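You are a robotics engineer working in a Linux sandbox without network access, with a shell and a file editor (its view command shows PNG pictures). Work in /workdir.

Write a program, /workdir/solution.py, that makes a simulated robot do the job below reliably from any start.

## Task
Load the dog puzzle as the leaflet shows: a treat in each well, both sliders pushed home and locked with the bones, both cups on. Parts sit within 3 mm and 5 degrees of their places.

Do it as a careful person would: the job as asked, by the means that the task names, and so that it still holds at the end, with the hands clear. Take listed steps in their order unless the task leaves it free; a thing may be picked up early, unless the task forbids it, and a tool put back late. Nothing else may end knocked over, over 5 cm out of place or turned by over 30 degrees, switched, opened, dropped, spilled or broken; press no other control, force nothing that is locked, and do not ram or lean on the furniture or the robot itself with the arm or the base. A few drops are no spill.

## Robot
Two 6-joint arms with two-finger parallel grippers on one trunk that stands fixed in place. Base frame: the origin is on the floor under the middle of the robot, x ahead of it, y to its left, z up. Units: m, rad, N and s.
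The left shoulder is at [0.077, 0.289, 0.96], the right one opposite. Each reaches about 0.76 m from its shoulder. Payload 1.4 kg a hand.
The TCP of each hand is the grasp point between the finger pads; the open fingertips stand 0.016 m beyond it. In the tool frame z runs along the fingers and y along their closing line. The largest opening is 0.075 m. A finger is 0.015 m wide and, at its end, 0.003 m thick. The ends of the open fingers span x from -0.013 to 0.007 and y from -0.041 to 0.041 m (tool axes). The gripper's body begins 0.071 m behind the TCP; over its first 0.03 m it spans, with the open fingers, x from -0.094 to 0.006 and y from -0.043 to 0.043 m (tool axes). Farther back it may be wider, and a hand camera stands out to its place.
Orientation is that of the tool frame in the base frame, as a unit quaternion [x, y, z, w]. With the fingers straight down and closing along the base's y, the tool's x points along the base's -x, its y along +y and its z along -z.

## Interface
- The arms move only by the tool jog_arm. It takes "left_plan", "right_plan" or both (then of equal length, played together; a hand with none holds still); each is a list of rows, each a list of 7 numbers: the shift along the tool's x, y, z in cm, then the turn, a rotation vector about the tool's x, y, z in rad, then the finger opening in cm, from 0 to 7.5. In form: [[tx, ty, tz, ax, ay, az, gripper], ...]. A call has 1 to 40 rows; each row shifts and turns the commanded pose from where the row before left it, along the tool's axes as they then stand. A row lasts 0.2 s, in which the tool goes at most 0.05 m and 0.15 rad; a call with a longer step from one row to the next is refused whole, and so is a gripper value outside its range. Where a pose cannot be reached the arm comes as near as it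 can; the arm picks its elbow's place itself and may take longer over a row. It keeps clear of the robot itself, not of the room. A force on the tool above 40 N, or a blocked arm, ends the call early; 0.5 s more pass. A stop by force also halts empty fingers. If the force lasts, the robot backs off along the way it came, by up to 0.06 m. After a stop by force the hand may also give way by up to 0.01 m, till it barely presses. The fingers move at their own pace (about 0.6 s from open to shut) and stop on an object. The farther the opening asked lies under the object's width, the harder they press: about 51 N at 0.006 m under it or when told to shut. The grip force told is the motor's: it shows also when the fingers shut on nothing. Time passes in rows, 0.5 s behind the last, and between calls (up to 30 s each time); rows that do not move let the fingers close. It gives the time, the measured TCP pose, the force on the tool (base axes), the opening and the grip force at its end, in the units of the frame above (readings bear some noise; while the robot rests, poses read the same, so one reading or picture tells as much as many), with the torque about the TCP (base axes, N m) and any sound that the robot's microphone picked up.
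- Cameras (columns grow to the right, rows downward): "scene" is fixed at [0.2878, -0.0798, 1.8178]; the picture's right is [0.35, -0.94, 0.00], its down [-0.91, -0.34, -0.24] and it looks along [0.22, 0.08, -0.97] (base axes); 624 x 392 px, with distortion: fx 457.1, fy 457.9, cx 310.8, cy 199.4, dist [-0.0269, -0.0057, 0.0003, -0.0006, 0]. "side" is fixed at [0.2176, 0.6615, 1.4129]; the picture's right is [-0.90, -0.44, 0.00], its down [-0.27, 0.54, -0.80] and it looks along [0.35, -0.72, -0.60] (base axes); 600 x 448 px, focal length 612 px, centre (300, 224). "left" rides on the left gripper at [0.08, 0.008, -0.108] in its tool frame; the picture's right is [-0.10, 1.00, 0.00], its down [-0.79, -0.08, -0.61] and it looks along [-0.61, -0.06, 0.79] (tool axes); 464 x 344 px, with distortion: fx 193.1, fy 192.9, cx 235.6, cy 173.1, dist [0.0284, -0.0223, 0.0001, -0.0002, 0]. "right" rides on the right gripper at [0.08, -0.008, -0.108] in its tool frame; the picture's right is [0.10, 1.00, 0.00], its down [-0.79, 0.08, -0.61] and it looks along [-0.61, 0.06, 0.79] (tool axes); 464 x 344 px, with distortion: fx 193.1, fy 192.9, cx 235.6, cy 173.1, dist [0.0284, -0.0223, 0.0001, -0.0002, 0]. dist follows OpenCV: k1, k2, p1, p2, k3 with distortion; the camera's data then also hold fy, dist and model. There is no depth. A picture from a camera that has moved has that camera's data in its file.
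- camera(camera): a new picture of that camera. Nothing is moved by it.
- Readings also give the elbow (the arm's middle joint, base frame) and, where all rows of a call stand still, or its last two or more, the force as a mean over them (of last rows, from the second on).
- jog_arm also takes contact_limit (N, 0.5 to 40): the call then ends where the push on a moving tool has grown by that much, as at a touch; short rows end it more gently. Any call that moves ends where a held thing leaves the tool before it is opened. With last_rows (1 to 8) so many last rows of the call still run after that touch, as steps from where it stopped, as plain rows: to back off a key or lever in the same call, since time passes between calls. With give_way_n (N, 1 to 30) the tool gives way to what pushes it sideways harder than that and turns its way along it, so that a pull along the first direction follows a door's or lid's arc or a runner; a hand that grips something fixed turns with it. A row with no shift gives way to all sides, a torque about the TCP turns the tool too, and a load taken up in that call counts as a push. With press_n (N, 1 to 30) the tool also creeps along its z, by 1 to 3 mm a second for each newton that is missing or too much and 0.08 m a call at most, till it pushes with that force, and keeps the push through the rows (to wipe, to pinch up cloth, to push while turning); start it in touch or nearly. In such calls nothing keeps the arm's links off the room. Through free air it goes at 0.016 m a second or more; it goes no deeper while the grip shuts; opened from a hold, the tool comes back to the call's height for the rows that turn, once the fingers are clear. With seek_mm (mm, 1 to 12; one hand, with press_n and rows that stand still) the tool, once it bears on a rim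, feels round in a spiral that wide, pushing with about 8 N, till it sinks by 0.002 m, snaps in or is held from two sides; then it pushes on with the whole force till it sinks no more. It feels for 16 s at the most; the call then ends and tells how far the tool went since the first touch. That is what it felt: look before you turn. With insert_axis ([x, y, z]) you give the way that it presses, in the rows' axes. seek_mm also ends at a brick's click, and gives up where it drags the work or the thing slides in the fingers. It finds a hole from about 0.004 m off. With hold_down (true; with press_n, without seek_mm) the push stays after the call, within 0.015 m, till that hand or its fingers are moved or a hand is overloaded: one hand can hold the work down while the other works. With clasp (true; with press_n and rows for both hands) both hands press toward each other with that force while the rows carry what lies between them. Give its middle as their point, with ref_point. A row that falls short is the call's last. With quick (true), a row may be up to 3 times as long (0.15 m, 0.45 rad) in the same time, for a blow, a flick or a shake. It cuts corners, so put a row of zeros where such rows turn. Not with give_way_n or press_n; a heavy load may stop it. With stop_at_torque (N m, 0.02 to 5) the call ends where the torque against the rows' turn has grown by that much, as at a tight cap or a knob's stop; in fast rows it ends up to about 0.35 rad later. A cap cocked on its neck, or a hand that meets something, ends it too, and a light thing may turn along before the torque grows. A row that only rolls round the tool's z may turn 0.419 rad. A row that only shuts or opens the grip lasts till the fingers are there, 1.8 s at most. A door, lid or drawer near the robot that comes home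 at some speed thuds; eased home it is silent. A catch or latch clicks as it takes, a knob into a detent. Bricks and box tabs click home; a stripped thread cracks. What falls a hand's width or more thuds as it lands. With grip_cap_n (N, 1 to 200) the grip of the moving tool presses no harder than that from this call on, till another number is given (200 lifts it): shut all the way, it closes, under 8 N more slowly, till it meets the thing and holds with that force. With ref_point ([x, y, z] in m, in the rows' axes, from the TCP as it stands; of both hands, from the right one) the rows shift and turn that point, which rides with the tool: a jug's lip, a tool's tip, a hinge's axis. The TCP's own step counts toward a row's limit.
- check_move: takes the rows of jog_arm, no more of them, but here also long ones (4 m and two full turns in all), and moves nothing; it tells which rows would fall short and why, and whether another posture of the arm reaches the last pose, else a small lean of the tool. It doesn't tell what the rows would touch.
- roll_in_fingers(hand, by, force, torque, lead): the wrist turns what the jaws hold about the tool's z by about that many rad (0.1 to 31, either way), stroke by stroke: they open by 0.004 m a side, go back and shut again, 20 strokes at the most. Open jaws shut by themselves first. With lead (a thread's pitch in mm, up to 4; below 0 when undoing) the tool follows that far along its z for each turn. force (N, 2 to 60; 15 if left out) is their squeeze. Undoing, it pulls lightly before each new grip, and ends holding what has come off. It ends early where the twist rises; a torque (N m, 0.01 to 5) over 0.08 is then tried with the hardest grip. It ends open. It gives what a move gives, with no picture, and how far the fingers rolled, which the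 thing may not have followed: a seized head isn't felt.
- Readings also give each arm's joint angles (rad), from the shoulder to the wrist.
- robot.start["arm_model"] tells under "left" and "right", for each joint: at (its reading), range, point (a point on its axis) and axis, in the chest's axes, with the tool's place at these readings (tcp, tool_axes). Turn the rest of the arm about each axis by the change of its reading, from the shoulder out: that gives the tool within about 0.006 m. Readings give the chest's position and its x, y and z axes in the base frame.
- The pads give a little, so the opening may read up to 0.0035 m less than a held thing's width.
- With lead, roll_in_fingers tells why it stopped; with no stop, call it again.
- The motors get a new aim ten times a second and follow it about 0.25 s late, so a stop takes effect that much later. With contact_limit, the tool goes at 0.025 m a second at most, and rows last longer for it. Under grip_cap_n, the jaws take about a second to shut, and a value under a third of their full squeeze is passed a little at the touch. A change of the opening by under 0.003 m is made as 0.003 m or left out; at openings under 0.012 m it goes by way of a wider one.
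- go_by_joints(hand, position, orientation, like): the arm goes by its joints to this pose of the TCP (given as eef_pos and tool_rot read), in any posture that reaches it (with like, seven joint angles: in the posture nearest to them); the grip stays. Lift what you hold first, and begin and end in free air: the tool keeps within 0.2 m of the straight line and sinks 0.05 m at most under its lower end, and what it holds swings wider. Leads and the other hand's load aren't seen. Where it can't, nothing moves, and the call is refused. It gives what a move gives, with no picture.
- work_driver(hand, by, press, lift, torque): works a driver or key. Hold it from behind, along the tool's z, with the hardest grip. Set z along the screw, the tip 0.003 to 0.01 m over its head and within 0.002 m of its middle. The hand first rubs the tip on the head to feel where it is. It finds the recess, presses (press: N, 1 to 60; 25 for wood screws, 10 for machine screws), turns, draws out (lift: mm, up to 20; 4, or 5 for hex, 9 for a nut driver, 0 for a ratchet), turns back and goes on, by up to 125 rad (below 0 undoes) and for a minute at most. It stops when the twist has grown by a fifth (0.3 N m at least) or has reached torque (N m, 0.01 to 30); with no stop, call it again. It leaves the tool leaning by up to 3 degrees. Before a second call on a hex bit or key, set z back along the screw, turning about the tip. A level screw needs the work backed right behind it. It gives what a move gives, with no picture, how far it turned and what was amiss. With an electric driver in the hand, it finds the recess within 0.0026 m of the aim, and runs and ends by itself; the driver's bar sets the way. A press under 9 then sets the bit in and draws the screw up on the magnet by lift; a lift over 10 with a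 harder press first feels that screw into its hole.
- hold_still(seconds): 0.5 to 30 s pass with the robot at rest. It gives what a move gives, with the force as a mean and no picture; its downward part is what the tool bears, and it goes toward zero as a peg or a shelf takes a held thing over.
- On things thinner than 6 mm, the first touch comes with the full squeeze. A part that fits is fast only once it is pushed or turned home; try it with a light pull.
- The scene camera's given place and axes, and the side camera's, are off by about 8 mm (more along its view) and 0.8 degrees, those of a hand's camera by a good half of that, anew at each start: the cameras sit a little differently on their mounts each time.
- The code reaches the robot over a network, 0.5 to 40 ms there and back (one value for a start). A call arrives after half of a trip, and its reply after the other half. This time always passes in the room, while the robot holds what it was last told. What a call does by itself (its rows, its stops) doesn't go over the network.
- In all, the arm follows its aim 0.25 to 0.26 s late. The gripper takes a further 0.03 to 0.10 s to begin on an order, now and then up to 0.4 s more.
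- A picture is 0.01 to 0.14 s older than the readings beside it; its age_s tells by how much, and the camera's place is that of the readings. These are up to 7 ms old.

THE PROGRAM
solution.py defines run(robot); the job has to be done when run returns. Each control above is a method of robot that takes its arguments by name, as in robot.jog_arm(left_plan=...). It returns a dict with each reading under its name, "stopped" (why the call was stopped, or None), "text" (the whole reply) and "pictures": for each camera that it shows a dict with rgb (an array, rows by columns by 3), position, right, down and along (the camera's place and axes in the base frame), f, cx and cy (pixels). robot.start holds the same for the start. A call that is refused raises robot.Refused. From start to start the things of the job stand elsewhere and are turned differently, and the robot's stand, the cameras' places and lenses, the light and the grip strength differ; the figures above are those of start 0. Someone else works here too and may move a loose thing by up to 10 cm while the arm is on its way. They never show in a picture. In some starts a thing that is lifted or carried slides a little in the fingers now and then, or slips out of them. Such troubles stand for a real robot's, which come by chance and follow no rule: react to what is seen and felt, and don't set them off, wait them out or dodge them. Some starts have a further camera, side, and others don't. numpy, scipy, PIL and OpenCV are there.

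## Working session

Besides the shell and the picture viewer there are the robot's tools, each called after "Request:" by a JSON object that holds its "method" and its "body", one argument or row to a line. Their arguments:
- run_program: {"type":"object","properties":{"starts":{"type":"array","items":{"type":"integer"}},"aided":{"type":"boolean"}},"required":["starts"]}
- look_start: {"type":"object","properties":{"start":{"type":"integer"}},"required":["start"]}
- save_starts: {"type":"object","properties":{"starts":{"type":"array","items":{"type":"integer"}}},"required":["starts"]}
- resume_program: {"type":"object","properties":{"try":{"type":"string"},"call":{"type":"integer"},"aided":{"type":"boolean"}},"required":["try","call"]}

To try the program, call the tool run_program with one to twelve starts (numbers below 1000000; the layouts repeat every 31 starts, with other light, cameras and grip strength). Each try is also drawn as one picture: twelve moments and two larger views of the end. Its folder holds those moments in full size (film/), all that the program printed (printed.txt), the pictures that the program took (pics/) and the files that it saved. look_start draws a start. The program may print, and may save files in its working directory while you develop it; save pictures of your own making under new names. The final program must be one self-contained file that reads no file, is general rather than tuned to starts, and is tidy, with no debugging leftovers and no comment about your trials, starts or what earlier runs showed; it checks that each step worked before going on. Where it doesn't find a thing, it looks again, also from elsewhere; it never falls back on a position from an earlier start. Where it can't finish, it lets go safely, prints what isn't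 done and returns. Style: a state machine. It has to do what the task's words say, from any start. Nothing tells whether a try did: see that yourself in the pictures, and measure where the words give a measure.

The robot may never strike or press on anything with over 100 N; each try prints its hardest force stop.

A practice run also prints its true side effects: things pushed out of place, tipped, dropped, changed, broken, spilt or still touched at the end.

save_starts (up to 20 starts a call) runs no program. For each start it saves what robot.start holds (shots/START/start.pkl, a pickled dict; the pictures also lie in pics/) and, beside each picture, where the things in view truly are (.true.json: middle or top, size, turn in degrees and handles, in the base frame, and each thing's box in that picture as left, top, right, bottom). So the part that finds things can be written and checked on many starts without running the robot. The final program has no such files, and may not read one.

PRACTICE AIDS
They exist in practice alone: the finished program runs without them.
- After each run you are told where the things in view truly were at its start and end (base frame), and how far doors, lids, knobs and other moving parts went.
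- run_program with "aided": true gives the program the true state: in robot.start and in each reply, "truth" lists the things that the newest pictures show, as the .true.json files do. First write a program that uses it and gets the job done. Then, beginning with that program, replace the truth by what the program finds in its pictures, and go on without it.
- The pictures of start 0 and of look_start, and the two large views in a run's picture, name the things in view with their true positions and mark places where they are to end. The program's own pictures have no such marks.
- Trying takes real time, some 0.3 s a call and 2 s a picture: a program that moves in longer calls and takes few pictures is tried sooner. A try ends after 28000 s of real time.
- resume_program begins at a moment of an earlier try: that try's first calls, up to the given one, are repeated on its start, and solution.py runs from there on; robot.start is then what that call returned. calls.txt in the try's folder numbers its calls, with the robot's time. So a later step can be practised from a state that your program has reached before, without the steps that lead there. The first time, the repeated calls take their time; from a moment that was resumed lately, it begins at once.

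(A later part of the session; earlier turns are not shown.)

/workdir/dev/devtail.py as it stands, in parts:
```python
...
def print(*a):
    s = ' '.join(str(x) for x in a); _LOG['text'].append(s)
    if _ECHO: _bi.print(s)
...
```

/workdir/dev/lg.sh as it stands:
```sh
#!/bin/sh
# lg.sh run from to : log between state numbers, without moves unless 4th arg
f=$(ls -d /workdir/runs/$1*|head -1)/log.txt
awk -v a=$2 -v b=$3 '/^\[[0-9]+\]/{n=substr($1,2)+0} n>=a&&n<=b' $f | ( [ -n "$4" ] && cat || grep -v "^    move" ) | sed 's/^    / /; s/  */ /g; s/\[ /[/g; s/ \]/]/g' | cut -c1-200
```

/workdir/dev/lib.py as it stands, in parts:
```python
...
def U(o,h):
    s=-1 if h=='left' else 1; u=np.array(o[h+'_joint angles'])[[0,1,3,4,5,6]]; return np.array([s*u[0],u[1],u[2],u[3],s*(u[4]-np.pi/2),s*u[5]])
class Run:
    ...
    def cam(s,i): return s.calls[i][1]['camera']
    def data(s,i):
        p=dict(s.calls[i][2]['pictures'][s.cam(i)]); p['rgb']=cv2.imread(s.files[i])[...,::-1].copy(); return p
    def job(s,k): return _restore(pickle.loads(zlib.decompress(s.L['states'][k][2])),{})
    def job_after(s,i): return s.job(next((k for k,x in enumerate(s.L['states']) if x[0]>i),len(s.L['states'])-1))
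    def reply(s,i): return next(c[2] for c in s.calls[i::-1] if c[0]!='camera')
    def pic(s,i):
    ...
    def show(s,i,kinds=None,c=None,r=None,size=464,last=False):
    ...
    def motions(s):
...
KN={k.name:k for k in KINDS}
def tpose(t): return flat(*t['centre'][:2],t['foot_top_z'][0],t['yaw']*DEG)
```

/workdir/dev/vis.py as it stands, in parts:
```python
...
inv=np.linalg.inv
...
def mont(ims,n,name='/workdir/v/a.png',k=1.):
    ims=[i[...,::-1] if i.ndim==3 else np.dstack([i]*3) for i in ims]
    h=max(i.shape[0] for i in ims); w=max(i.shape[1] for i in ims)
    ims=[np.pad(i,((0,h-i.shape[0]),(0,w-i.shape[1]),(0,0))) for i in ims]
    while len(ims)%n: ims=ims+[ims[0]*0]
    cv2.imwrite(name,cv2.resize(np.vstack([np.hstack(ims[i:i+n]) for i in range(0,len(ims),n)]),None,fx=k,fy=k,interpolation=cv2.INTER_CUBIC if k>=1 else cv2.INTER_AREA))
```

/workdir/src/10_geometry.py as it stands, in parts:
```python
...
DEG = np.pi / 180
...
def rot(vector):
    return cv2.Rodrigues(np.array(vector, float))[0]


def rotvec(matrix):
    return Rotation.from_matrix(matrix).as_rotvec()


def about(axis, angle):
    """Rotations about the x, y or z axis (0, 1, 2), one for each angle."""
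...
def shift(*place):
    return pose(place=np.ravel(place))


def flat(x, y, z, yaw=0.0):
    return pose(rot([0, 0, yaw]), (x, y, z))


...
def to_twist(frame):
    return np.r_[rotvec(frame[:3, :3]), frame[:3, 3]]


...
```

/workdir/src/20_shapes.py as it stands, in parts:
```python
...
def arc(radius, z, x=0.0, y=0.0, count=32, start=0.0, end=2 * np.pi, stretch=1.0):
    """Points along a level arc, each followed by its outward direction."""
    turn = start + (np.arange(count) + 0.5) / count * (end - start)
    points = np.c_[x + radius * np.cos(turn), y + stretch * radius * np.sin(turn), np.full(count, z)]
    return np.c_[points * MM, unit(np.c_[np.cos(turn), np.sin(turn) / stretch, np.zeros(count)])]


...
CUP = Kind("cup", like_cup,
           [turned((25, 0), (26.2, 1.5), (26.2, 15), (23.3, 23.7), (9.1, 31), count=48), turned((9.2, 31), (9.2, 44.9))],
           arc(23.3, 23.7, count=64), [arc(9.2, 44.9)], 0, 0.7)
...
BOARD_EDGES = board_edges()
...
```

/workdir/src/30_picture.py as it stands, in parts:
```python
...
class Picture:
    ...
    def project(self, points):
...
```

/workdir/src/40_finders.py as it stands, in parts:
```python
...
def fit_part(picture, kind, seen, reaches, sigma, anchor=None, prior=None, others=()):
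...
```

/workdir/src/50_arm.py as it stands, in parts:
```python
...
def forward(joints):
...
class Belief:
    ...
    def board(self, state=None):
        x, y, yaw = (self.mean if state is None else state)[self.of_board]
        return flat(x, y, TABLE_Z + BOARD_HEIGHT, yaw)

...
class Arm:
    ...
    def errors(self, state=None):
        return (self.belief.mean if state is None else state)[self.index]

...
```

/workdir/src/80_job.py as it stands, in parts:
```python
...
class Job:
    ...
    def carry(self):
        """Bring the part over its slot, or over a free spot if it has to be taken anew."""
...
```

```bash
cd /workdir/dev && ./lg.sh 014_start22 24 27 m | cut -c1-200; cat > z10.py <<'E'
from lib import *
R=Run('014_start22')
for i in range(103,113):
    n,k,o=R.calls[i]
    if n=='camera': continue
    print(i,n,len(k.get('right_plan',[])),U(o,'right'),np.array(o['right_eef_pos'])*1000,o['right_elbow'],[ (a,b) for a,b in o.items() if 'reach' in a])
print(R.calls[128][2].keys())
R=Run('014_start20')
S=R.L['states']
for i in range(S[139][0]-2,S[142][0]+2):
    n,k,o=R.calls[i]
    if n=='camera': continue
    print(i,n,len(k.get('right_plan',[])),U(o,'right'),np.array(o['right_eef_pos'])*1000,o['right_force'],o['stopped'])
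E
python3 z10.py; ./lg.sh 014_start20 136 144 m | cut -c1-200;  grep "^    board" ../runs/014_start20/log.txt | head -8 | cut -c1-250
```

```text
[24] call 105 t=213 INSPECT
 move r to [219.7 183.6 823.8] err [4. -0.2 3.7] 2.63deg F [0.3, -6.3, 0.4] op 74.8
 pic 106 board 210 0.91 jump 0.50deg 2.4mm
 inslot right treat in channel well m0.78 [0. -0. -0. -0. -2.8 -0.] seats True slant 7
[25] call 107 t=218 CENTRE
centre ended early: right hand out of reach, approached as far as the arm can
[26] call 108 t=220 RECOVER
[27] call 109 t=221 SURVEY
survey ended early: right hand out of reach, approached as far as the arm can
103 jog_arm 1 [ 1.19  1.04  1.02  0.71 -0.   -0.05] [261.5 198.6 790.2] [0.1519, -0.0698, 1.093] []
104 jog_arm 8 [ 1.19  1.01  0.93  0.84 -0.   -0.05] [262.9 199.  829.8] [0.151, -0.0739, 1.1011] []
105 jog_arm 23 [ 1.39  0.95  1.04  1.07  0.14 -1.87] [218.2 193.1 836.9] [0.1029, -0.069, 1.1139] []
107 jog_arm 25 [ 1.35  0.96  1.02  1.03  0.13 -1.52] [237.  186.3 836.7] [0.1131, -0.0699, 1.112] [('right hand out of reach, approached as far as the arm can', "row 5 (row 5: the arm would meet the robot's body; short by 0.002 m and 0.052 rad)")]
108 go_by_joints 0 [ 1.35  0.96  1.02  1.03  0.13 -1.52] [236.7 186.3 836.4] [0.1121, -0.0701, 1.1109] []
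109 jog_arm 40 [ 1.36  0.84  1.23  0.94  0.13 -1.52] [226.7 164.9 840.5] [0.106, -0.088, 1.136] [('right hand out of reach, approached as far as the arm can', "row 2 (row 2: the arm would meet the robot's body; short by 0.008 m and 0.0 rad)")]
110 go_by_joints 0 [ 1.36  0.84  1.23  0.94  0.13 -1.52] [227.1 164.5 839.5] [0.106, -0.088, 1.136] []
111 jog_arm 40 [ 1.36  0.8   1.3   0.91  0.13 -1.51] [223.9 157.1 841.6] [0.1039, -0.0949, 1.1442] [('right hand out of reach, approached as far as the arm can', "row 2 (row 2: the arm would meet the robot's body; short by 0.022 m and 0.0 rad)")]
112 go_by_joints 0 [ 1.36  0.8   1.3   0.91  0.13 -1.51] [224.7 157.  841.7] [0.1041, -0.0959, 1.144] []
dict_keys(['stopped', 'text', 'clock', 'left_eef_pos', 'left_tool_rot', 'left_force', 'left_moment', 'left_opening', 'left_gripper_force', 'left_joint angles', 'left_elbow', 'right_eef_pos', 'right_tool_rot', 'right_force', 'right_moment', 'right_opening', 'right_gripper_force', 'right_joint angles', 'right_elbow', 'chest position', 'chest axes', 'stops so far', 'stopped (right hand)', 'truth', 'pictures'])
452 jog_arm 32 [-0.55 -0.01  1.91  1.09  0.   -0.  ] [ 283.  -435.6  957.7] [-0.7, 0.4, -0.8] None
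454 jog_arm 34 [ 0.41  1.1   0.77  0.68 -0.11 -0.25] [612.  -50.7 839.2] [-3.6, -1.2, -1.8] stopped in row 34 (right hand): the arm was blocked; the commanded pose is now the measured one
455 jog_arm 6 [ 0.41  1.08  0.67  0.73 -0.11 -0.25] [622.4 -46.4 881. ] [-0.2, -0.2, -0.9] None
456 go_by_joints 0 [ 0.41  1.08  0.68  0.73 -0.11 -0.25] [621.6 -46.1 878.4] [-4.3, -1.3, 0.4] None
457 jog_arm 35 [-0.56 -0.01  1.9   1.1   0.   -0.  ] [ 282.6 -438.9  960.4] [0.2, -0.2, -0.1] None
[136] call 448 t=972 CHOOSE
 plan 4.6 right cup [609. -70.9 744.1] tilt 28 yaw 20 w 18 
[137] call 448 t=972 APPROACH
 move l to [271.1 438. 954.2] err [1.1 -1.9 0.9] 0.37deg F [-0.1, 0.5, -0.4] op 75.0
 move r to [602.8 -73.2 831.5] err [-3.5 -6.4 -12.6] 1.88deg F [5.4, 2.5, 0.1] op 75.0
 pic 450 no board
 track cup [609. -70.9] NO 50 m0.03 n12 [0. 0. 0.] tilt 0.0
[138] call 451 t=985 SURVEY
 move r to [599.3 -79.6 824.7] err [0.2 0.7 3.2] 0.19deg F [1.3, 0.0, 0.6] op 75.0
 move r to [262.8 -417.7 957.1] err [0.1 1. -0.8] 0.53deg F [-0.7, 0.4, -0.8] op 75.0
 board [468.6 186.6] -77.9 tray [540. -130.] c(606,-66)0.85 c(705,-200)0.70 b(778,-330)0.50 t(886,83)0.76 t(879,-379)0.67 t(873,-45)0.54
[139] call 454 t=994 CHOOSE
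 plan 6.2 right cup [605.6 -65.6 744.] tilt 28 yaw 40 w 18 
[140] call 454 t=994 APPROACH
 !! stopped stopped in row 34 (right hand): the arm was blocked; the commanded pose is now the measured one
approach ended early: stopped in row 34 (right hand): the arm was blocked; the commanded pose is now the measured one
[141] call 455 t=1006 RECOVER
 move r to [588. -76.4 825.7] err [10.6 4.6 21.6] 3.33deg F [-0.2, -0.2, -0.9] op 75.0
[142] call 457 t=1008 SURVEY
 move r to [262.4 -418.8 957.2] err [0.2 -0.4 1.9] 0.69deg F [0.2, -0.2, -0.1] op 75.0
 board [468.6 186.6] -77.9 tray [540. -130.] c(606,-66)0.85 c(705,-200)0.70 b(778,-330)0.51 t(886,82)0.74 t(879,-379)0.70 t(242,600)0.57
[143] call 459 t=1016 CHOOSE
 plan 6.2 right cup [605.6 -65.6 744.] tilt 28 yaw 40 w 18 
[144] call 459 t=1016 APPROACH
 move r to [600.5 -69.9 831.5] err [-2.2 -0.7 -1.3] 0.62deg F [-9.2, -3.3, -1.0] op 75.0
 pic 460 no board (38 0.15)
 track cup [605.6 -65.6] NO 40 m0.01 n12 [0. 0. 0.] tilt 0.0
    board [472.4 187.4] -77.8 tray [ 535. -130.] s(530,-194)0.96 s(534,-38)0.92 c(606,-66)0.83 b(521,-128)0.73 c(705,-200)0.70 b(778,-331)0.50 t(463,-101)0.76 t(886,82)0.74 t(463,-50)0.74 t(462,-154)0.73 t(879,-379)0.67 t(466,-227)0.60 t(630,477)0.59
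    board [472.4 187.1] -77.8 tray [ 540. -130.] s(530,-194)0.96 s(534,-38)0.92 c(606,-66)0.83 b(521,-128)0.73 c(705,-200)0.70 b(778,-331)0.51 t(886,83)0.75 t(462,-154)0.75 t(463,-27)0.69 t(879,-379)0.66 t(466,-227)0.61 t(630,477)0.59
    board [472.4 187.4] -77.7 tray [ 540. -130.] s(530,-194)0.96 s(534,-38)0.92 c(606,-66)0.83 b(519,-128)0.73 c(705,-200)0.70 t(886,83)0.75 t(879,-379)0.68 t(466,-227)0.62 t(242,606)0.57
    board [472.4 187.4] -77.7 tray [ 540. -130.] c(606,-66)0.83 c(705,-200)0.71 b(778,-330)0.51 t(886,83)0.78 t(879,-379)0.69 t(871,-48)0.55 t(850,-381)0.54
    board [468.6 186.6] -77.9 tray [ 540. -130.] c(606,-66)0.85 c(705,-200)0.70 b(778,-330)0.50 t(886,83)0.76 t(879,-379)0.67 t(873,-45)0.54
    board [468.6 186.6] -77.9 tray [ 540. -130.] c(606,-66)0.85 c(705,-200)0.70 b(778,-330)0.51 t(886,82)0.74 t(879,-379)0.70 t(242,600)0.57
    board [468.6 186.6] -77.9 tray [ 540. -130.] c(606,-66)0.85 c(705,-200)0.70 b(778,-330)0.52 t(886,82)0.75 t(879,-379)0.67 t(242,600)0.61
    board [468.6 186.6] -77.9 tray [ 540. -130.] c(606,-66)0.85 c(705,-200)0.71 t(886,82)0.76 t(879,-379)0.68 t(242,600)0.55
```

View /workdir/runs/014_start20/film/11_1303s.png

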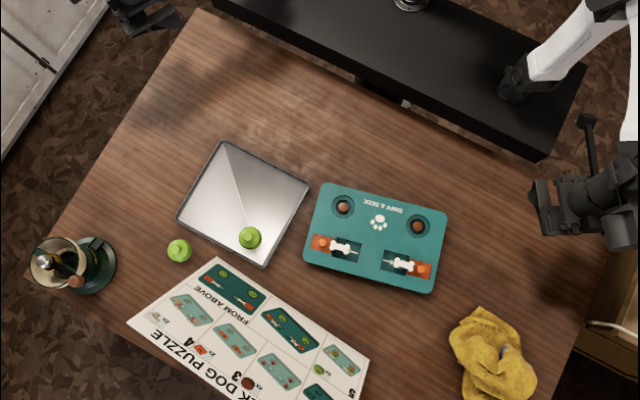

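```bash
cd /workdir/dev && cat > z11.py <<'E'
from lib import *
R=Run('014_start20')
mont([R.show(i,last=True) for i in (450,460)]+[R.show(i) for i in R.idx if 380<i<400 and R.cam(i)!='scene'][:1],3)
for k in (3,60,100,118,120,136,144):
    j=R.job(k); print(k,(j.arms[1].errors()*1000).round(0).astype(int).tolist(), j.arms[1].lag.terms*1000)
for i in (449,450,459,460):
    print(i,R.calls[i][0],[(t['name'],t['centre']) for t in R.calls[i][2].get('truth',[]) if 'cup' in t['name'] or 'leaf' in t['name']],R.calls[i][2].get('right_eef_pos'))
E
python3 z11.py; ./lg.sh 014_start20 118 124 m | cut -c1-200 | head -60
```

```text
3 [[-19, 18, -44, 160, -39, -23], [0, 0, 0, 0, 0, 0], [0, 23, 34, 13, 16, 0], [3, 1, 2, 0, 2, 1], [-10, 3, 0, 7, -7, -1], [0, 7, -4, -3, 1, 2]] [-0.09  1.33 -1.33  1.33  0.2   0.5   2.31  4.16  3.49  4.41  2.74  3.72]
60 [[-14, -2, -35, 185, -38, -11], [0, 0, 0, 0, 0, 0], [0, 18, 25, 15, 8, 0], [2, 2, 1, 1, 1, 1], [-8, -1, 0, 10, -5, -11], [0, 4, 1, -2, 1, 2]] [-0.08 -2.26  0.6  -0.18  0.71 -0.14  1.45  6.3   4.41  4.73  3.25  2.06]
100 [[-16, -4, -40, 193, -38, -18], [0, 0, 0, 0, 0, 0], [0, 20, 26, 11, 9, 0], [3, 2, 1, 1, 1, 1], [-7, 0, 0, 11, -4, -14], [0, 6, 2, -3, 1, 2]] [-1.39 -3.55  0.07  1.37  1.47 -1.26  1.81  5.91  4.17  4.27  3.02  2.28]
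118 [[-15, -5, -39, 193, -36, -17], [0, 0, 0, 0, 0, 0], [0, 21, 25, 12, 9, 0], [3, 2, 1, 1, 1, 1], [-8, 2, 0, 11, -4, -13], [-2, 7, 2, -3, 1, 2]] [-0.28 -4.99  0.01  1.77  1.14 -2.65  2.33  5.05  3.54  3.71  3.38  2.46]
120 [[-15, -2, -40, 194, -39, -20], [0, -1, -2, -2, -2, 0], [0, 20, 21, 12, 18, 0], [3, 2, 1, 1, 1, 1], [-7, 0, 0, 12, -4, -13], [-2, 4, 3, -2, 0, 2]] [-0.44 -4.39  0.31  1.56  1.1  -2.38  2.38  5.25  3.33  3.59  3.39  2.4 ]
136 [[-15, -7, -38, 195, -40, -19], [0, 0, 0, 0, 0, 0], [0, 21, 22, 14, 12, 0], [3, 2, 1, 1, 1, 1], [-8, 1, 0, 12, -4, -13], [-3, 3, 3, -2, 0, 2]] [ 0.07 -6.54 -0.85  2.37  0.38 -2.3   2.5   4.35  2.82  3.36  3.03  2.48]
144 [[-15, -7, -38, 195, -40, -19], [0, 0, 0, 0, 0, 0], [0, 21, 22, 14, 12, 0], [3, 2, 1, 1, 1, 1], [-8, 1, 0, 12, -4, -13], [-3, 3, 3, -2, 0, 2]] [-0.63 -4.4  -1.18  2.81  0.65 -1.06  2.68  3.66  2.87  3.4   3.07  2.42]
449 jog_arm [('puzzle cup', [0.621, -0.07, 0.766]), ('puzzle cup', [0.724, -0.202, 0.762]), ('dog puzzle leaflet', [0.809, 0.081, 0.873])] [0.6237, -0.0567, 0.8505]
450 camera [('puzzle cup', [0.621, -0.07, 0.766]), ('puzzle cup', [0.724, -0.202, 0.762]), ('dog puzzle leaflet', [0.809, 0.081, 0.873])] None
459 jog_arm [('puzzle cup', [0.621, -0.07, 0.766]), ('puzzle cup', [0.724, -0.202, 0.762]), ('dog puzzle leaflet', [0.809, 0.081, 0.873])] [0.6214, -0.046, 0.861]
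460 camera [('puzzle cup', [0.621, -0.07, 0.766]), ('puzzle cup', [0.724, -0.202, 0.762]), ('dog puzzle leaflet', [0.809, 0.081, 0.873])] None
[118] call 360 t=745 CHOOSE
[119] call 360 t=745 SEARCH
 move l to [487.4 212.1 874.1] err [1.6 -0.1 0.3] 0.28deg F [-1.2, 0.1, -0.3] op 75.0
 pic 361 board 437 0.79 jump 0.20deg 4.1mm BOARD MOVED 4
 move l to [531.6 210.8 874.1] err [1. 1.2 0.7] 0.32deg F [-0.1, 0.1, -0.1] op 75.0
 pic 363 board 427 0.77 jump 0.18deg 0.9mm
 move l to [401.6 210.8 874.1] err [0.7 0. 1.3] 0.30deg F [2.0, 0.5, -0.8] op 75.0
 pic 365 board 423 0.84 jump 0.23deg 0.7mm
 move l to [540.6 336.7 874.1] err [-0.4 1. -0.2] 0.34deg F [-2.0, -0.3, 0.8] op 75.0
 pic 367 board 164 0.74 jump 0.12deg 0.8mm
 move l to [420.1 334.1 874.1] err [-0.9 -0.6 -1.3] 0.49deg F [-4.7, 1.5, 1.2] op 75.0
 pic 369 board 284 0.80 jump 0.33deg 1.2mm
 move l to [516.5 93.5 874.1] err [1.5 -1.6 1.4] 0.41deg F [-0.7, 0.6, 0.1] op 75.0
 pic 371 board 456 0.76 jump 0.17deg 0.5mm
 move l to [386.5 93.5 874.1] err [0.2 1.1 0.3] 0.41deg F [-1.8, 1.9, -0.8] op 75.0
 pic 373 board 295 0.90 jump 0.11deg 0.5mm
 move l to [643.2 268.3 877.6] err [1.3 -2.8 0.2] 0.27deg F [-3.0, -0.4, 0.8] op 75.0
 pic 375 no board
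 move l to [355.9 250.1 874.1] err [-0.9 0. 0.6] 0.34deg F [-0.9, -0.1, -0.6] op 75.0
 pic 377 board 314 0.91 jump 0.22deg 0.8mm
 move l to [643.2 381.7 877.6] err [1.2 -1.6 0.1] 0.52deg F [-3.2, -0.6, -0.1] op 75.0
 pic 379 no board
 move l to [355.9 399.9 874.1] err [-1.9 -2.4 -0.9] 0.45deg F [-5.1, -2.3, -0.9] op 75.0
 pic 381 board 374 0.80 jump 0.28deg 0.2mm
 move l to [623. 141.8 863.3] err [0.8 0.4 0.2] 0.32deg F [-10.0, 2.7, -0.5] op 75.0
 pic 383 no board
 move l to [353.3 110.6 874.1] err [1. 1.4 1.5] 0.16deg F [-1.6, -0.2, 0.4] op 75.0
 pic 385 board 367 0.77 jump 0.15deg 0.5mm
 track treat [371.2 123.8] NO 39 m0.40 n12 [0. 0. 0.] tilt 0.0
 move l to [533.7 15.2 882.4] err [2.3 0.2 3.1] 0.12deg F [-2.5, 1.5, -1.0] op 75.0
 pic 387 no board
 track cup [605.6 -65.6] ok 104 m0.67 n1 [-3.7 -5.7 0.] tilt 0.0
 track cup [601.9 -71.3] ok 104 m0.67 n1 [0. -0. -0.] tilt 0.0
 move l to [449.4 53.3 874.1] err [0.6 -0.7 1.8] 0.30deg F [1.8, -0.8, 0.1] op 75.0
 pic 389 board 313 0.89 jump 0.22deg 1.2mm
 move l to [612.4 28.2 854.1] err [2.4 -0.9 2.] 0.44deg F [-8.4, 5.2, -1.4] op 75.0
 pic 391 no board
 track cup [601.9 -71.3] ok 175 m0.67 n1 [-1.7 2.5 -0.1] tilt 0.0
 track cup [600.3 -68.8] ok 175 m0.67 n1 [-0. 0. 0.] tilt 0.0
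 move l to [339.4 -6.9 880.] err [0.4 -0.5 1.] 0.33deg F [-1.0, 1.6, -0.1] op 75.0
 pic 393 board 254 0.85 jump 0.09deg 0.5mm
 move l to [270.5 439. 954.] err [-0.2 -2.1 0.5] 0.62deg F [1.8, 0.3, 0.1] op 75.0
 move r to [516.5 -93.5 874.1] err [0.3 0.5 2.3] 0.23deg F [-2.3, -0.6, 0.0] op 75.0
 pic 397 board 136 0.80 jump 0.56deg 1.4mm
 track cup [600.2 -68.8] ok 178 m0.82 n1 [0.6 -1.3 0.1] tilt 0.0
 track bone [587.5 -130.] ok 126 m0.81 n1 [0.8 -0.3 0.] tilt 0.0
[120] call 398 t=872 CHOOSE
 plan 7.9 right bone [588.3 -130.3 744.] tilt 21 yaw -1 w 45 
[121] call 398 t=872 APPROACH
 move r to [582.5 -130.1 831.7] err [-0.1 -0.9 -3.4] 0.55deg F [1.7, 1.1, 0.8] op 75.0
 pic 399 no board
 track cup [600.8 -70.1] ok 139 m0.59 n2 [8.2 -0.8 0.] tilt 0.0
 track bone [588.3 -130.3] ok 142 m0.71 n2 [7.5 -1. 0.] tilt 0.0
 plan 7.9 right bone [595.8 -131.3 744.] tilt 21 yaw -1 w 45 
[122] call 400 t=879 GRASP
 grip 61.0 -> 61.0 F 0.1
 move r to [590.1 -131.2 791.9] err [-0.8 -1.6 -4.3] 0.83deg F [1.7, 0.7, 0.7] op 61.0
 pic 402 no board
 track bone [595.8 -131.3] ok 139 m0.46 n12 [-0.2 0.5 -0.1] tilt 0.0
 move r to [589.9 -130.7 791.8] err [-1.5 -2.2 -4.6] 0.64deg F [6.4, 3.0, -0.8] op 61.0
```

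View /workdir/v/a.png

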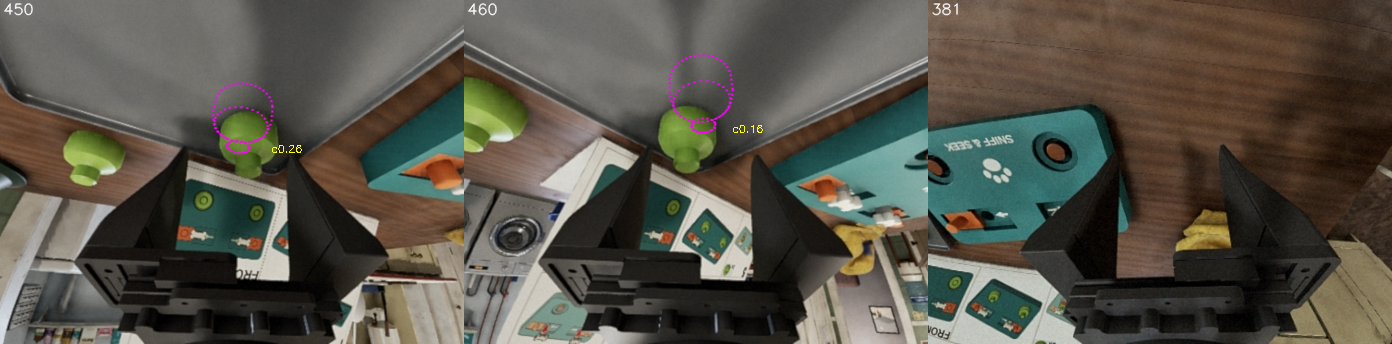

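```bash
cd /workdir/dev && cat > z12.py <<'E'
from lib import *
from scipy.optimize import least_squares
R=Run('014_start20')
for i in R.idx:
    if R.cam(i)!='right': continue
    p=R.pic(i); T=R.calls[i][2]['truth']; b=next((t for t in T if 'board' in t['name']),None)
    Fb=[f for f in R.fits if f[0]==i and f[1]=='board' and f[4]>90 and f[5]>.55]
    q=U(R.reply(i),'right')
    if Fb and b:
        f=max(Fb,key=lambda f:f[4]); cam=flat(.484,.184,.774,-77*DEG)@inv(f[3]); d=to_twist(inv(p.told)@cam)
        w=rotvec(cam[:3,:3]@p.told[:3,:3].T); w=about(2,-q[0])@w
        print(i,q,'true-told rot(arm plane)',w/DEG,'pos',(cam-p.told)[:3,3]*1000)
M=R.motions()
for i,h,A,q0,q1,o in M:
    if h=='right' and (np.abs(A[-1]-q1).max()>.02 or o['stopped']): print(i,'aim',A[-1],'got-aim',(q1-A[-1])*1000,o['right_force'],o['right_moment'],bool(o['stopped']))
E
python3 z12.py | cut -c1-190
```

```text
6 [0.87 0.84 0.76 1.24 0.   0.  ] true-told rot(arm plane) [ 1.9  10.41  1.49] pos [ 22.93 -30.05   1.77]
8 [ 0.99  1.04  0.56  1.23 -0.1  -1.12] true-told rot(arm plane) [ 2.17 10.71  1.48] pos [ 23.35 -29.38 -18.65]
10 [0.96 1.   0.65 0.76 0.24 0.06] true-told rot(arm plane) [ 0.87 10.96  2.51] pos [ 21.34 -36.37 -11.54]
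12 [0.82 1.03 0.59 1.22 0.17 1.16] true-told rot(arm plane) [ 1.27 10.76  1.75] pos [  9.2  -37.52 -11.43]
14 [ 0.85  0.98  0.8   1.19 -0.14 -0.04] true-told rot(arm plane) [ 2.36 10.24  1.47] pos [ 22.44 -29.37   2.5 ]
52 [ 0.49  0.56  1.68  0.36  0.02 -0.02] true-told rot(arm plane) [ 1.32 10.2   1.68] pos [ 12.9  -24.07  -2.  ]
55 [ 0.5   0.66  1.81  0.13  0.02 -0.03] true-told rot(arm plane) [ 1.29 10.31  1.73] pos [ 13.32 -27.87   0.08]
61 [0.38 0.46 1.83 0.3  0.04 0.04] true-told rot(arm plane) [ 1.33 10.26  1.79] pos [ 11.4  -21.99  -0.86]
64 [0.38 0.6  1.92 0.07 0.04 0.03] true-told rot(arm plane) [ 1.4  10.08  2.03] pos [ 12.9  -15.71  -2.44]
66 [0.38 0.6  1.93 0.06 0.04 0.04] true-told rot(arm plane) [ 1.37 10.06  1.99] pos [ 11.91 -15.42  -2.34]
70 [0.38 0.48 1.84 0.28 0.05 0.04] true-told rot(arm plane) [ 1.44 10.26  1.83] pos [ 11.08 -21.42  -2.11]
72 [ 0.82  0.98  0.96  0.66 -0.   -0.08] true-told rot(arm plane) [ 1.47 10.56  1.9 ] pos [ 21.14 -33.39  -5.03]
74 [0.96 0.23 2.26 0.05 0.06 0.08] true-told rot(arm plane) [ 1.64 10.18  1.86] pos [ 23.95 -32.65  -5.56]
161 [ 1.    0.81  1.28  0.87  0.02 -0.05] true-told rot(arm plane) [ 2.44 10.42  1.22] pos [ 30.05 -29.5    6.54]
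327 [ 0.94  0.35  1.88  0.65 -0.04 -0.6 ] true-told rot(arm plane) [ 2.83 10.74  1.56] pos [ 26.63 -28.3    1.04]
397 [ 0.58  0.81  1.07  1.03  0.15 -1.87] true-told rot(arm plane) [ 2.39 11.08  1.58] pos [ 21.64 -11.71 -28.86]
417 [ 0.87  0.18  2.1   0.4  -0.21 -0.67] true-told rot(arm plane) [ 2.17 10.23  1.6 ] pos [ 20.7  -27.22  -6.7 ]
7 aim [ 1.    1.04  0.55  1.27 -0.1  -1.12] got-aim [ -2.77   4.46  10.13 -36.85   1.3    2.98] [4.4, 6.7, 0.2] [0.07, 0.0, -0.05] False
11 aim [0.82 1.02 0.59 1.25 0.17 1.16] got-aim [  5.04   5.01  -2.47 -30.24   3.06   0.03] [1.8, 2.0, -0.7] [0.05, -0.08, 0.01] False
165 aim [ 1.01  0.79  1.28  0.88  0.03 -0.05] got-aim [ -1.53  21.31 -10.69   3.61  -5.74  -3.54] [-0.2, 0.1, -0.3] [0.04, 0.01, -0.02] False
206 aim [0.18 1.01 0.88 1.08 0.04 0.73] got-aim [ -0.43  -8.21  31.07 -11.39  -0.42  -4.83] [-6.1, -1.8, -1.6] [0.04, -0.02, 0.02] False
310 aim [0.36 1.02 0.84 1.   0.08 0.38] got-aim [-1.38 -3.72 20.37 -5.26 -4.68 -6.27] [-5.0, -1.7, -1.4] [0.05, -0.05, 0.02] False
313 aim [0.37 1.   1.01 0.8  0.07 0.37] got-aim [ -1.83   9.37 -22.82  17.66   2.92   5.52] [0.2, 0.3, 0.4] [-0.02, -0.01, -0.04] False
413 aim [0.34 1.05 0.67 0.88 0.16 0.33] got-aim [  1.69 -12.45  46.47 -16.8   -0.53   1.29] [-5.2, -1.9, -0.8] [0.01, 0.0, -0.01] False
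454 aim [ 0.42  1.08  0.75  0.66 -0.1  -0.24] got-aim [ -5.25  24.72  27.02  16.63 -11.22  -1.27] [-3.6, -1.2, -1.8] [-0.03, 0.01, 0.02] True
463 aim [0.46 1.11 0.67 0.72 0.24 0.42] got-aim [-0.44 11.67 45.53  0.6  -1.25  4.36] [-2.1, -1.2, -1.4] [0.0, 0.02, 0.01] True
468 aim [0.46 1.11 0.67 0.72 0.24 0.43] got-aim [-2.63  9.06 52.15 -3.42 -2.99  2.95] [-3.1, -2.5, -1.5] [0.02, 0.02, 0.02] True
473 aim [0.46 1.12 0.67 0.72 0.24 0.42] got-aim [ -2.26  -1.28  60.92 -13.31  -0.63  -0.92] [-3.0, -1.9, -2.4] [-0.03, 0.01, -0.02] True
478 aim [0.46 1.12 0.67 0.72 0.24 0.43] got-aim [ -2.22   5.25  62.65 -14.73  -2.79   0.58] [-2.4, -2.3, -2.0] [0.01, -0.03, -0.01] True
483 aim [0.46 1.12 0.67 0.72 0.24 0.43] got-aim [ -1.72   5.08  63.49 -16.63  -1.3    0.92] [-2.7, -1.5, -2.3] [0.01, 0.04, -0.02] True
488 aim [0.46 1.12 0.67 0.72 0.24 0.43] got-aim [ -1.71   9.77  56.6  -10.34  -1.21  -1.09] [-1.9, -1.3, -1.3] [-0.01, 0.01, -0.03] True
493 aim [0.46 1.12 0.67 0.72 0.24 0.43] got-aim [-1.79  7.52 56.06 -5.86 -1.61  3.68] [-0.6, 0.8, -1.9] [-0.04, 0.08, -0.03] True
498 aim [0.46 1.12 0.67 0.72 0.24 0.43] got-aim [-3.97  7.18 32.01  3.44 -1.45  0.34] [-5.7, -2.4, -1.5] [0.0, 0.0, 0.02] True
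511 aim [ 0.4   1.13  0.65  0.74 -0.19 -0.41] got-aim [-2.06  3.11 37.83 -6.44 -4.75 -7.47] [-2.7, -1.1, -2.7] [-0.01, 0.03, -0.03] True
516 aim [ 0.4   1.13  0.65  0.74 -0.19 -0.41] got-aim [ -6.14 -10.87  67.71 -17.47  -8.62  -5.15] [-3.1, -1.0, -1.9] [0.0, 0.01, 0.03] True
521 aim [ 0.4   1.13  0.65  0.74 -0.19 -0.41] got-aim [ -6.     3.35  55.84 -13.17 -10.78  -3.91] [-1.2, -0.8, -1.4] [0.0, 0.07, 0.02] True
```

```bash
cd /workdir/dev && cat > z13.py <<'E'
from lib import *
R=Run('014_start20')
for i in R.idx:
    if R.cam(i)!='right' or i<395: continue
    p=R.pic(i); j=R.job_after(i); a=j.arms[1]; q=U(R.reply(i),'right')
    d=to_twist(inv(a.base@forward(q)@a.mount)@p.told)
    C=[t for t in R.calls[i][2]['truth'] if 'puzzle cup' in t['name']]
    s=''
    for t in C:
        g=flat(t['centre'][0]-.017,t['centre'][1],t['foot_top_z'][0]); 
        best=None
        for dx in np.arange(-.02,.061,.01):
          for dy in (-.012,0,.012):
            f=fit_part(p,CUP,inv(p.camera)@shift(dx,dy,0)@g,(12,9,6,4,3,2),[.002,.002,1e-4,.02,.02,.01])
            if best is None or f.merit>best.merit: best=f
        if best.merit>.4: s+=f' cup m{best.merit:.2f} {((p.camera@best.seen)-g)[:3,3]*1000}'
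    print(i,q,'told-reply',(d[:3]/DEG).round(1),(d[3:]*1000).round(0),'age',p.data.get('age_s'),s)
for i in (449,454,459): 
    k=R.calls[i][1]['right_plan']; print(i,len(k),R.calls[i][2]['clock']-R.reply(i-1)['clock'],np.array(k)[-9:,:6].round(2).tolist())
E
python3 z13.py | cut -c1-400
```

```text
397 [ 0.58  0.81  1.07  1.03  0.15 -1.87] told-reply [ 0.2 -0.1 -0.1] [ 1. -2. -1.] age 0.034  cup m0.81 [-3.33 -0.31  1.32]
399 [0.35 1.01 0.86 0.74 0.17 0.36] told-reply [ 0.  0. -0.] [ 1. -1.  0.] age 0.021  cup m0.60 [ 3.84 -1.58  1.47] cup m0.58 [ 0.35 -2.87  1.35]
402 [0.35 1.09 0.88 0.65 0.16 0.35] told-reply [0.1 0.  0. ] [ 0. -1.  0.] age 0.023  cup m0.55 [ 5.64 -0.73 -0.4 ]
405 [0.36 1.07 0.89 0.64 0.16 0.35] told-reply [ 0.1  0.1 -0. ] [ 1. -1. -0.] age 0.044  cup m0.53 [ 4.09 -1.65 -0.48] cup m0.78 [-0.53 -2.6   0.15]
410 [0.35 1.06 0.92 0.63 0.16 0.33] told-reply [-0.   0.1  0. ] [ 1. -0. -0.] age 0.043  cup m0.53 [ 3.58 -1.77 -0.45] cup m0.82 [-3.42 -1.79  1.15]
414 [0.35 1.04 0.72 0.87 0.16 0.33] told-reply [-0. -0. -0.] [ 0. -1.  1.] age 0.026  cup m0.67 [10.29  0.17  4.41] cup m0.69 [ 7.25 -1.42  3.99]
417 [ 0.87  0.18  2.1   0.4  -0.21 -0.67] told-reply [ 0.  -0.  -0.2] [ 0. -1. -1.] age 0.05 
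450 [0.42 1.08 0.79 0.63 0.06 0.07] told-reply [0.3 0.1 0. ] [ 0. -2. -1.] age 0.021  cup m0.48 [18.66  8.67 21.26] cup m0.48 [15.29  7.6  24.61]
460 [ 0.41  1.08  0.75  0.66 -0.11 -0.25] told-reply [-0. -0. -0.] [-0. -1. -0.] age 0.042 
504 [0.46 1.11 0.68 0.72 0.24 0.43] told-reply [0.1 0.  0. ] [-0. -1.  0.] age 0.038 
508 [0.17 1.08 0.87 0.28 0.02 0.01] told-reply [0.4 0.  0. ] [ 1. -2. -1.] age 0.029  cup m0.59 [28.56 23.94  1.91] cup m0.45 [17.61  0.57 17.28]
449 32 7.0 [[-1.6, 0.13, 1.52, 0.0, -0.0, -0.0], [-1.28, 0.13, 1.47, -0.0, -0.0, -0.0], [-0.69, 0.03, 0.96, 0.0, -0.0, -0.0], [-0.32, 0.07, 0.51, -0.0, -0.0, 0.0], [-0.16, -0.0, 0.28, 0.0, -0.0, -0.0], [-0.08, -0.01, 0.15, 0.0, -0.0, -0.0], [-0.04, -0.0, 0.08, 0.0, -0.0, -0.0], [-0.02, -0.0, 0.05, 0.0, -0.0, -0.0], [-0.01, -0.0, 0.03, 0.0, -0.0, -0.0]]
454 34 11.100000000000023 [[-1.51, -0.48, 1.46, -0.0, -0.0, 0.0], [-1.19, -0.46, 1.4, 0.0, -0.0, -0.0], [-0.65, -0.2, 0.92, -0.0, -0.0, 0.0], [-0.29, -0.12, 0.49, 0.0, -0.0, -0.0], [-0.14, -0.06, 0.27, 0.0, -0.0, -0.0], [-0.07, -0.03, 0.15, 0.0, -0.0, -0.0], [-0.04, -0.02, 0.08, 0.0, -0.0, -0.0], [-0.02, -0.01, 0.04, 0.0, -0.0, -0.0], [-0.01, -0.01, 0.02, 0.0, -0.0, -0.0]]
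459 35 11.200000000000045 [[-1.51, -0.48, 1.46, -0.0, -0.0, 0.0], [-1.19, -0.46, 1.4, 0.0, -0.0, -0.0], [-0.65, -0.2, 0.92, -0.0, -0.0, 0.0], [-0.29, -0.12, 0.49, 0.0, -0.0, -0.0], [-0.14, -0.06, 0.27, 0.0, -0.0, -0.0], [-0.07, -0.03, 0.15, 0.0, -0.0, -0.0], [-0.04, -0.02, 0.08, 0.0, -0.0, -0.0], [-0.02, -0.01, 0.04, 0.0, -0.0, -0.0], [-0.01, -0.01, 0.02, 0.0, -0.0, -0.0]]
```

```bash
cd /workdir/dev && cat > z14.py <<'E'
from lib import *
R=Run('014_start20'); ims=[]
for i in (399,414,450,460,504,508):
    p=R.pic(i); j=R.job_after(i); im=p.data['rgb'].copy()
    P=[carry(j.belief.board(),BOARD_EDGES[::2,:3])]+[carry(flat(x-.017,y,z),np.vstack([CUP.rims[::2,:3],arc(26,0)[:,:3]])) for x,y,z in((.621,-.07,.744),(.724,-.202,.74))]
    P.append(carry(flat(.538,-.13,.752),np.array([[x,y,0] for x in np.linspace(-.115,.115,30) for y in(-.125,.125)]+[[x,y,0] for y in np.linspace(-.125,.125,30) for x in(-.115,.115)])))
    Q=carry(inv(p.camera),np.vstack(P))
    for u in p.project(Q[Q[:,2]>.03]): cv2.circle(im,tuple(np.clip(u*16,-1e5,1e5).astype(int)),10,(255,0,255),-1,cv2.LINE_AA,4)
    cv2.putText(im,str(i),(3,14),0,.5,(255,255,255),1); ims.append(im)
mont(ims,3)
print([t for t in R.calls[450][2]['truth'] if 'leaf' in t['name']])
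E
python3 z14.py
```

```text
[{'name': 'dog puzzle leaflet', 'centre': [0.809, 0.081, 0.873], 'size': [0.42, 0.193, 0.265], 'yaw': -95.0, 'tilt': 0, 'foot_top_z': [0.74, 1.005]}]
```

View /workdir/v/a.png

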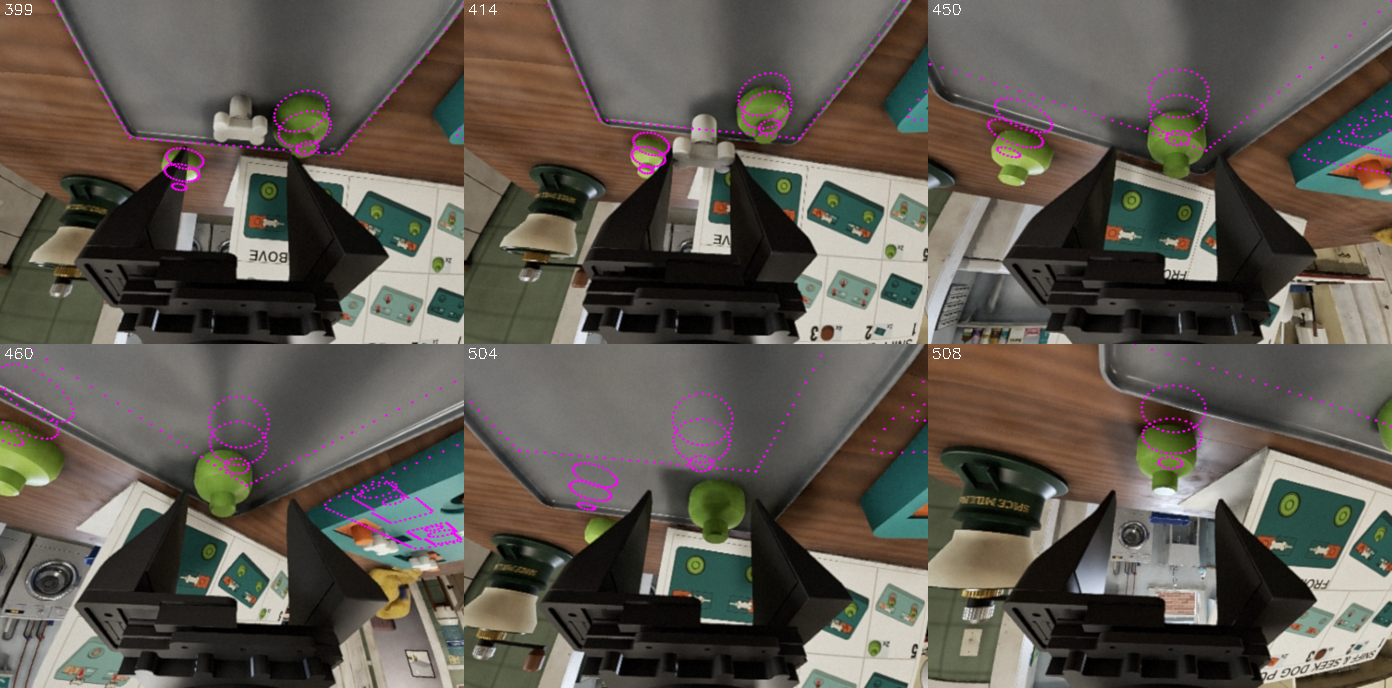

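```bash
cd /workdir/dev && ls ../runs/014_start20/film; sed -n '459,463p' ../runs/014_start20/calls.txt | cut -c1-150; cp ../solution.py /tmp/sol_keep.py; cat > ../solution.py <<'E'
import numpy as np
def show(o,t): print(t,o['clock'],o['right_eef_pos'],o['right_joint angles'],o['right_force'],o['right_moment'],o['stopped'])
def run(robot):
    show(robot.start,'start') if 'clock' in robot.start else print(robot.start.keys())
    robot.camera(camera='scene')
    try: robot.camera(camera='side')
    except Exception as e: print(e)
    robot.camera(camera='right')
    for k in range(2):
        show(robot.hold_still(seconds=3),'hold'); robot.camera(camera='right')
    for k in range(3):
        show(robot.jog_arm(right_plan=[[.3,0,-.2,0,0,0,7.5]]*4),'back'); robot.camera(camera='right')
E
```

```text
00_0s.png
01_55s.png
02_142s.png
03_227s.png
04_339s.png
05_657s.png
06_784s.png
07_1016s.png
08_1095s.png
09_1175s.png
10_1299s.png
11_1303s.png
459 1015.6 s camera
460 1026.7 s jog_arm
461 1026.7 s camera
462 1035.6 s jog_arm
463 1035.7 s camera
```

Request:
{"method": "resume_program", "body": {
  "try": "014_start20",
  "call": 460,
  "aided": true
}}

```text
start 20: the program ran to its end; ended at 1038 s after 13 calls; force stops 0; side effects: none; picture: runs/015_start20/film.png
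truly, at the start (base frame, m): dog puzzle board middle [0.484, 0.184, 0.757], turned -77.0 degrees; liver treat middle [0.481, -0.052, 0.75], turned -90.0 degrees; liver treat middle [0.481, -0.104, 0.75], turned -90.0 degrees; liver treat middle [0.481, -0.156, 0.75], turned -90.0 degrees; liver treat middle [0.484, -0.235, 0.75], turned 175.0 degrees; puzzle slider middle [0.55, -0.041, 0.757], turned -120.0 degrees; puzzle cup middle [0.621, -0.07, 0.766], turned -90.0 degrees; locking bone middle [0.537, -0.13, 0.765], turned -90.0 degrees; puzzle slider middle [0.549, -0.198, 0.757], turned -90.0 degrees; puzzle cup middle [0.724, -0.202, 0.762], turned 94.0 degrees; locking bone middle [0.61, -0.13, 0.765], turned -90.0 degrees; puzzle parts tray middle [0.555, -0.13, 0.746], turned -90.0 degrees
truly, at the end (base frame, m): dog puzzle board middle [0.484, 0.184, 0.757], turned -77.0 degrees; liver treat middle [0.416, 0.259, 0.766], turned 62.0 degrees; liver treat middle [0.457, 0.087, 0.766], turned -36.0 degrees; liver treat middle [0.556, 0.086, 0.755], turned -169.0 degrees; puzzle slider middle [0.554, 0.084, 0.777], turned -77.0 degrees; puzzle cup middle [0.621, -0.07, 0.766], turned -90.0 degrees; locking bone middle [0.512, 0.266, 0.77], turned 103.0 degrees; puzzle slider middle [0.503, 0.305, 0.777], turned 103.0 degrees; puzzle cup middle [0.724, -0.202, 0.762], turned 94.0 degrees; locking bone middle [0.545, 0.123, 0.77], turned 103.0 degrees; puzzle parts tray middle [0.555, -0.13, 0.746], turned -90.0 degrees; dog puzzle leaflet middle [0.809, 0.081, 0.873], turned -95.0 degrees; mill crank middle [0.855, -0.335, 0.907], turned -90.0 degrees; mill hopper middle [0.855, -0.375, 0.85], turned -90.0 degrees; small yellow t-shirt middle [0.615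, 0.543, 0.773], its own corners (two of the hem, then the upper outer ends) [[0.612, 0.472, 0.742], [0.612, 0.529, 0.741], [0.705, 0.57, 0.741], [0.53, 0.482, 0.745]], the middle of its top edge [0.618, 0.633, 0.741], 21% lying open; spice mill body middle [0.854, -0.375, 0.826], turned -90.0 degrees
start 1026.7 [0.6211, -0.046, 0.8611] [0.414, 1.08, 0.0, 0.752, 0.661, 1.464, -0.25] [-8.1, -3.1, -0.9] [0.02, -0.06, 0.02] None
hold 1030.4 [0.6206, -0.0463, 0.8606] [0.414, 1.08, 0.0, 0.756, 0.661, 1.464, -0.25] [-5.3, -2.0, -1.8] [-0.01, -0.01, -0.02] None
hold 1034.0 [0.6209, -0.0461, 0.8611] [0.414, 1.08, 0.0, 0.754, 0.661, 1.464, -0.25] [-4.8, -2.3, -0.9] [0.04, -0.03, 0.03] None
back 1035.4 [0.6133, -0.0515, 0.8645] [0.41, 1.002, 0.0, 0.892, 0.592, 1.463, -0.25] [5.2, 3.1, 0.2] [0.01, 0.05, -0.01] None
back 1036.7 [0.5986, -0.0604, 0.8572] [0.407, 0.93, 0.0, 1.049, 0.524, 1.463, -0.25] [3.0, 1.2, 0.2] [-0.03, 0.04, -0.01] None
back 1038.1 [0.5883, -0.07, 0.8564] [0.4, 0.864, 0.0, 1.175, 0.463, 1.463, -0.257] [7.2, 2.7, 0.0] [-0.04, 0.08, 0.01] None
```

```bash
cd /workdir/dev && cp /tmp/sol_keep.py ../solution.py; ls ../runs/015_start20/pics | grep png | tr '\n' ' '; python3 - <<'E'
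from vis import *
import glob
F=sorted(glob.glob('/workdir/runs/015_start20/pics/*.png'))
F=F[-8:]
print(F)
mont([cv2.resize(cv2.imread(f)[...,::-1],(464,344)) for f in (F[0],F[1],F[2],F[4],F[5],F[7])],3)
E
```

```text
514_scene.png 515_side.png 516_right.png 518_right.png 520_right.png 522_right.png 524_right.png 526_right.png ['/workdir/runs/015_start20/pics/514_scene.png', '/workdir/runs/015_start20/pics/515_side.png', '/workdir/runs/015_start20/pics/516_right.png', '/workdir/runs/015_start20/pics/518_right.png', '/workdir/runs/015_start20/pics/520_right.png', '/workdir/runs/015_start20/pics/522_right.png', '/workdir/runs/015_start20/pics/524_right.png', '/workdir/runs/015_start20/pics/526_right.png']
```

View /workdir/v/a.png

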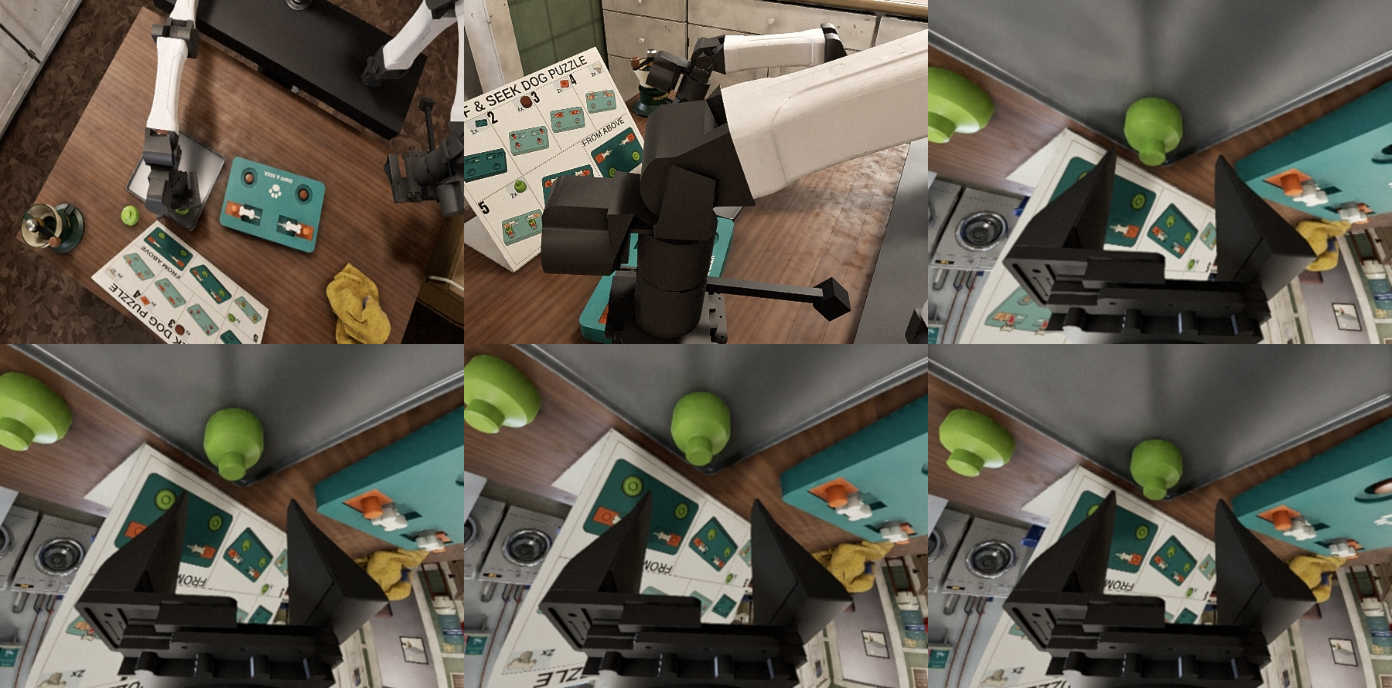

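```bash
cd /workdir/dev && cat > ../solution.py <<'E'
import numpy as np, time, cv2
def cup(robot):
    p=robot.camera(camera='right')['pictures']['right']; r=np.asarray(p['rgb']).astype(float)[:200,170:300]
    m=(r[...,1]>r[...,2]*1.8)&(r[...,1]>r[...,0]*1.05)&(r[...,1]>50)
    n,l,s,c=cv2.connectedComponentsWithStats(m.astype(np.uint8)); k=1+s[1:,4].argmax()
    return '%.0f/%.0f'%(c[k][1],s[k,4]**.5)
def run(robot):
    out=[]
    for k in range(14): out.append(cup(robot)); time.sleep(.15)
    print(' '.join(out)); out=[]
    for k in range(8): o=robot.hold_still(seconds=1); out.append(cup(robot))
    print(' '.join(out),o['right_joint angles']); out=[]
    for k in range(4):
        o=robot.jog_arm(right_plan=[[.15,0,-.1,0,0,0,7.5]]*4); out=[]
        for k in range(6): out.append(cup(robot)); time.sleep(.3)
        print(' '.join(out),o['right_joint angles'])
E
```

```text
(no output)
```

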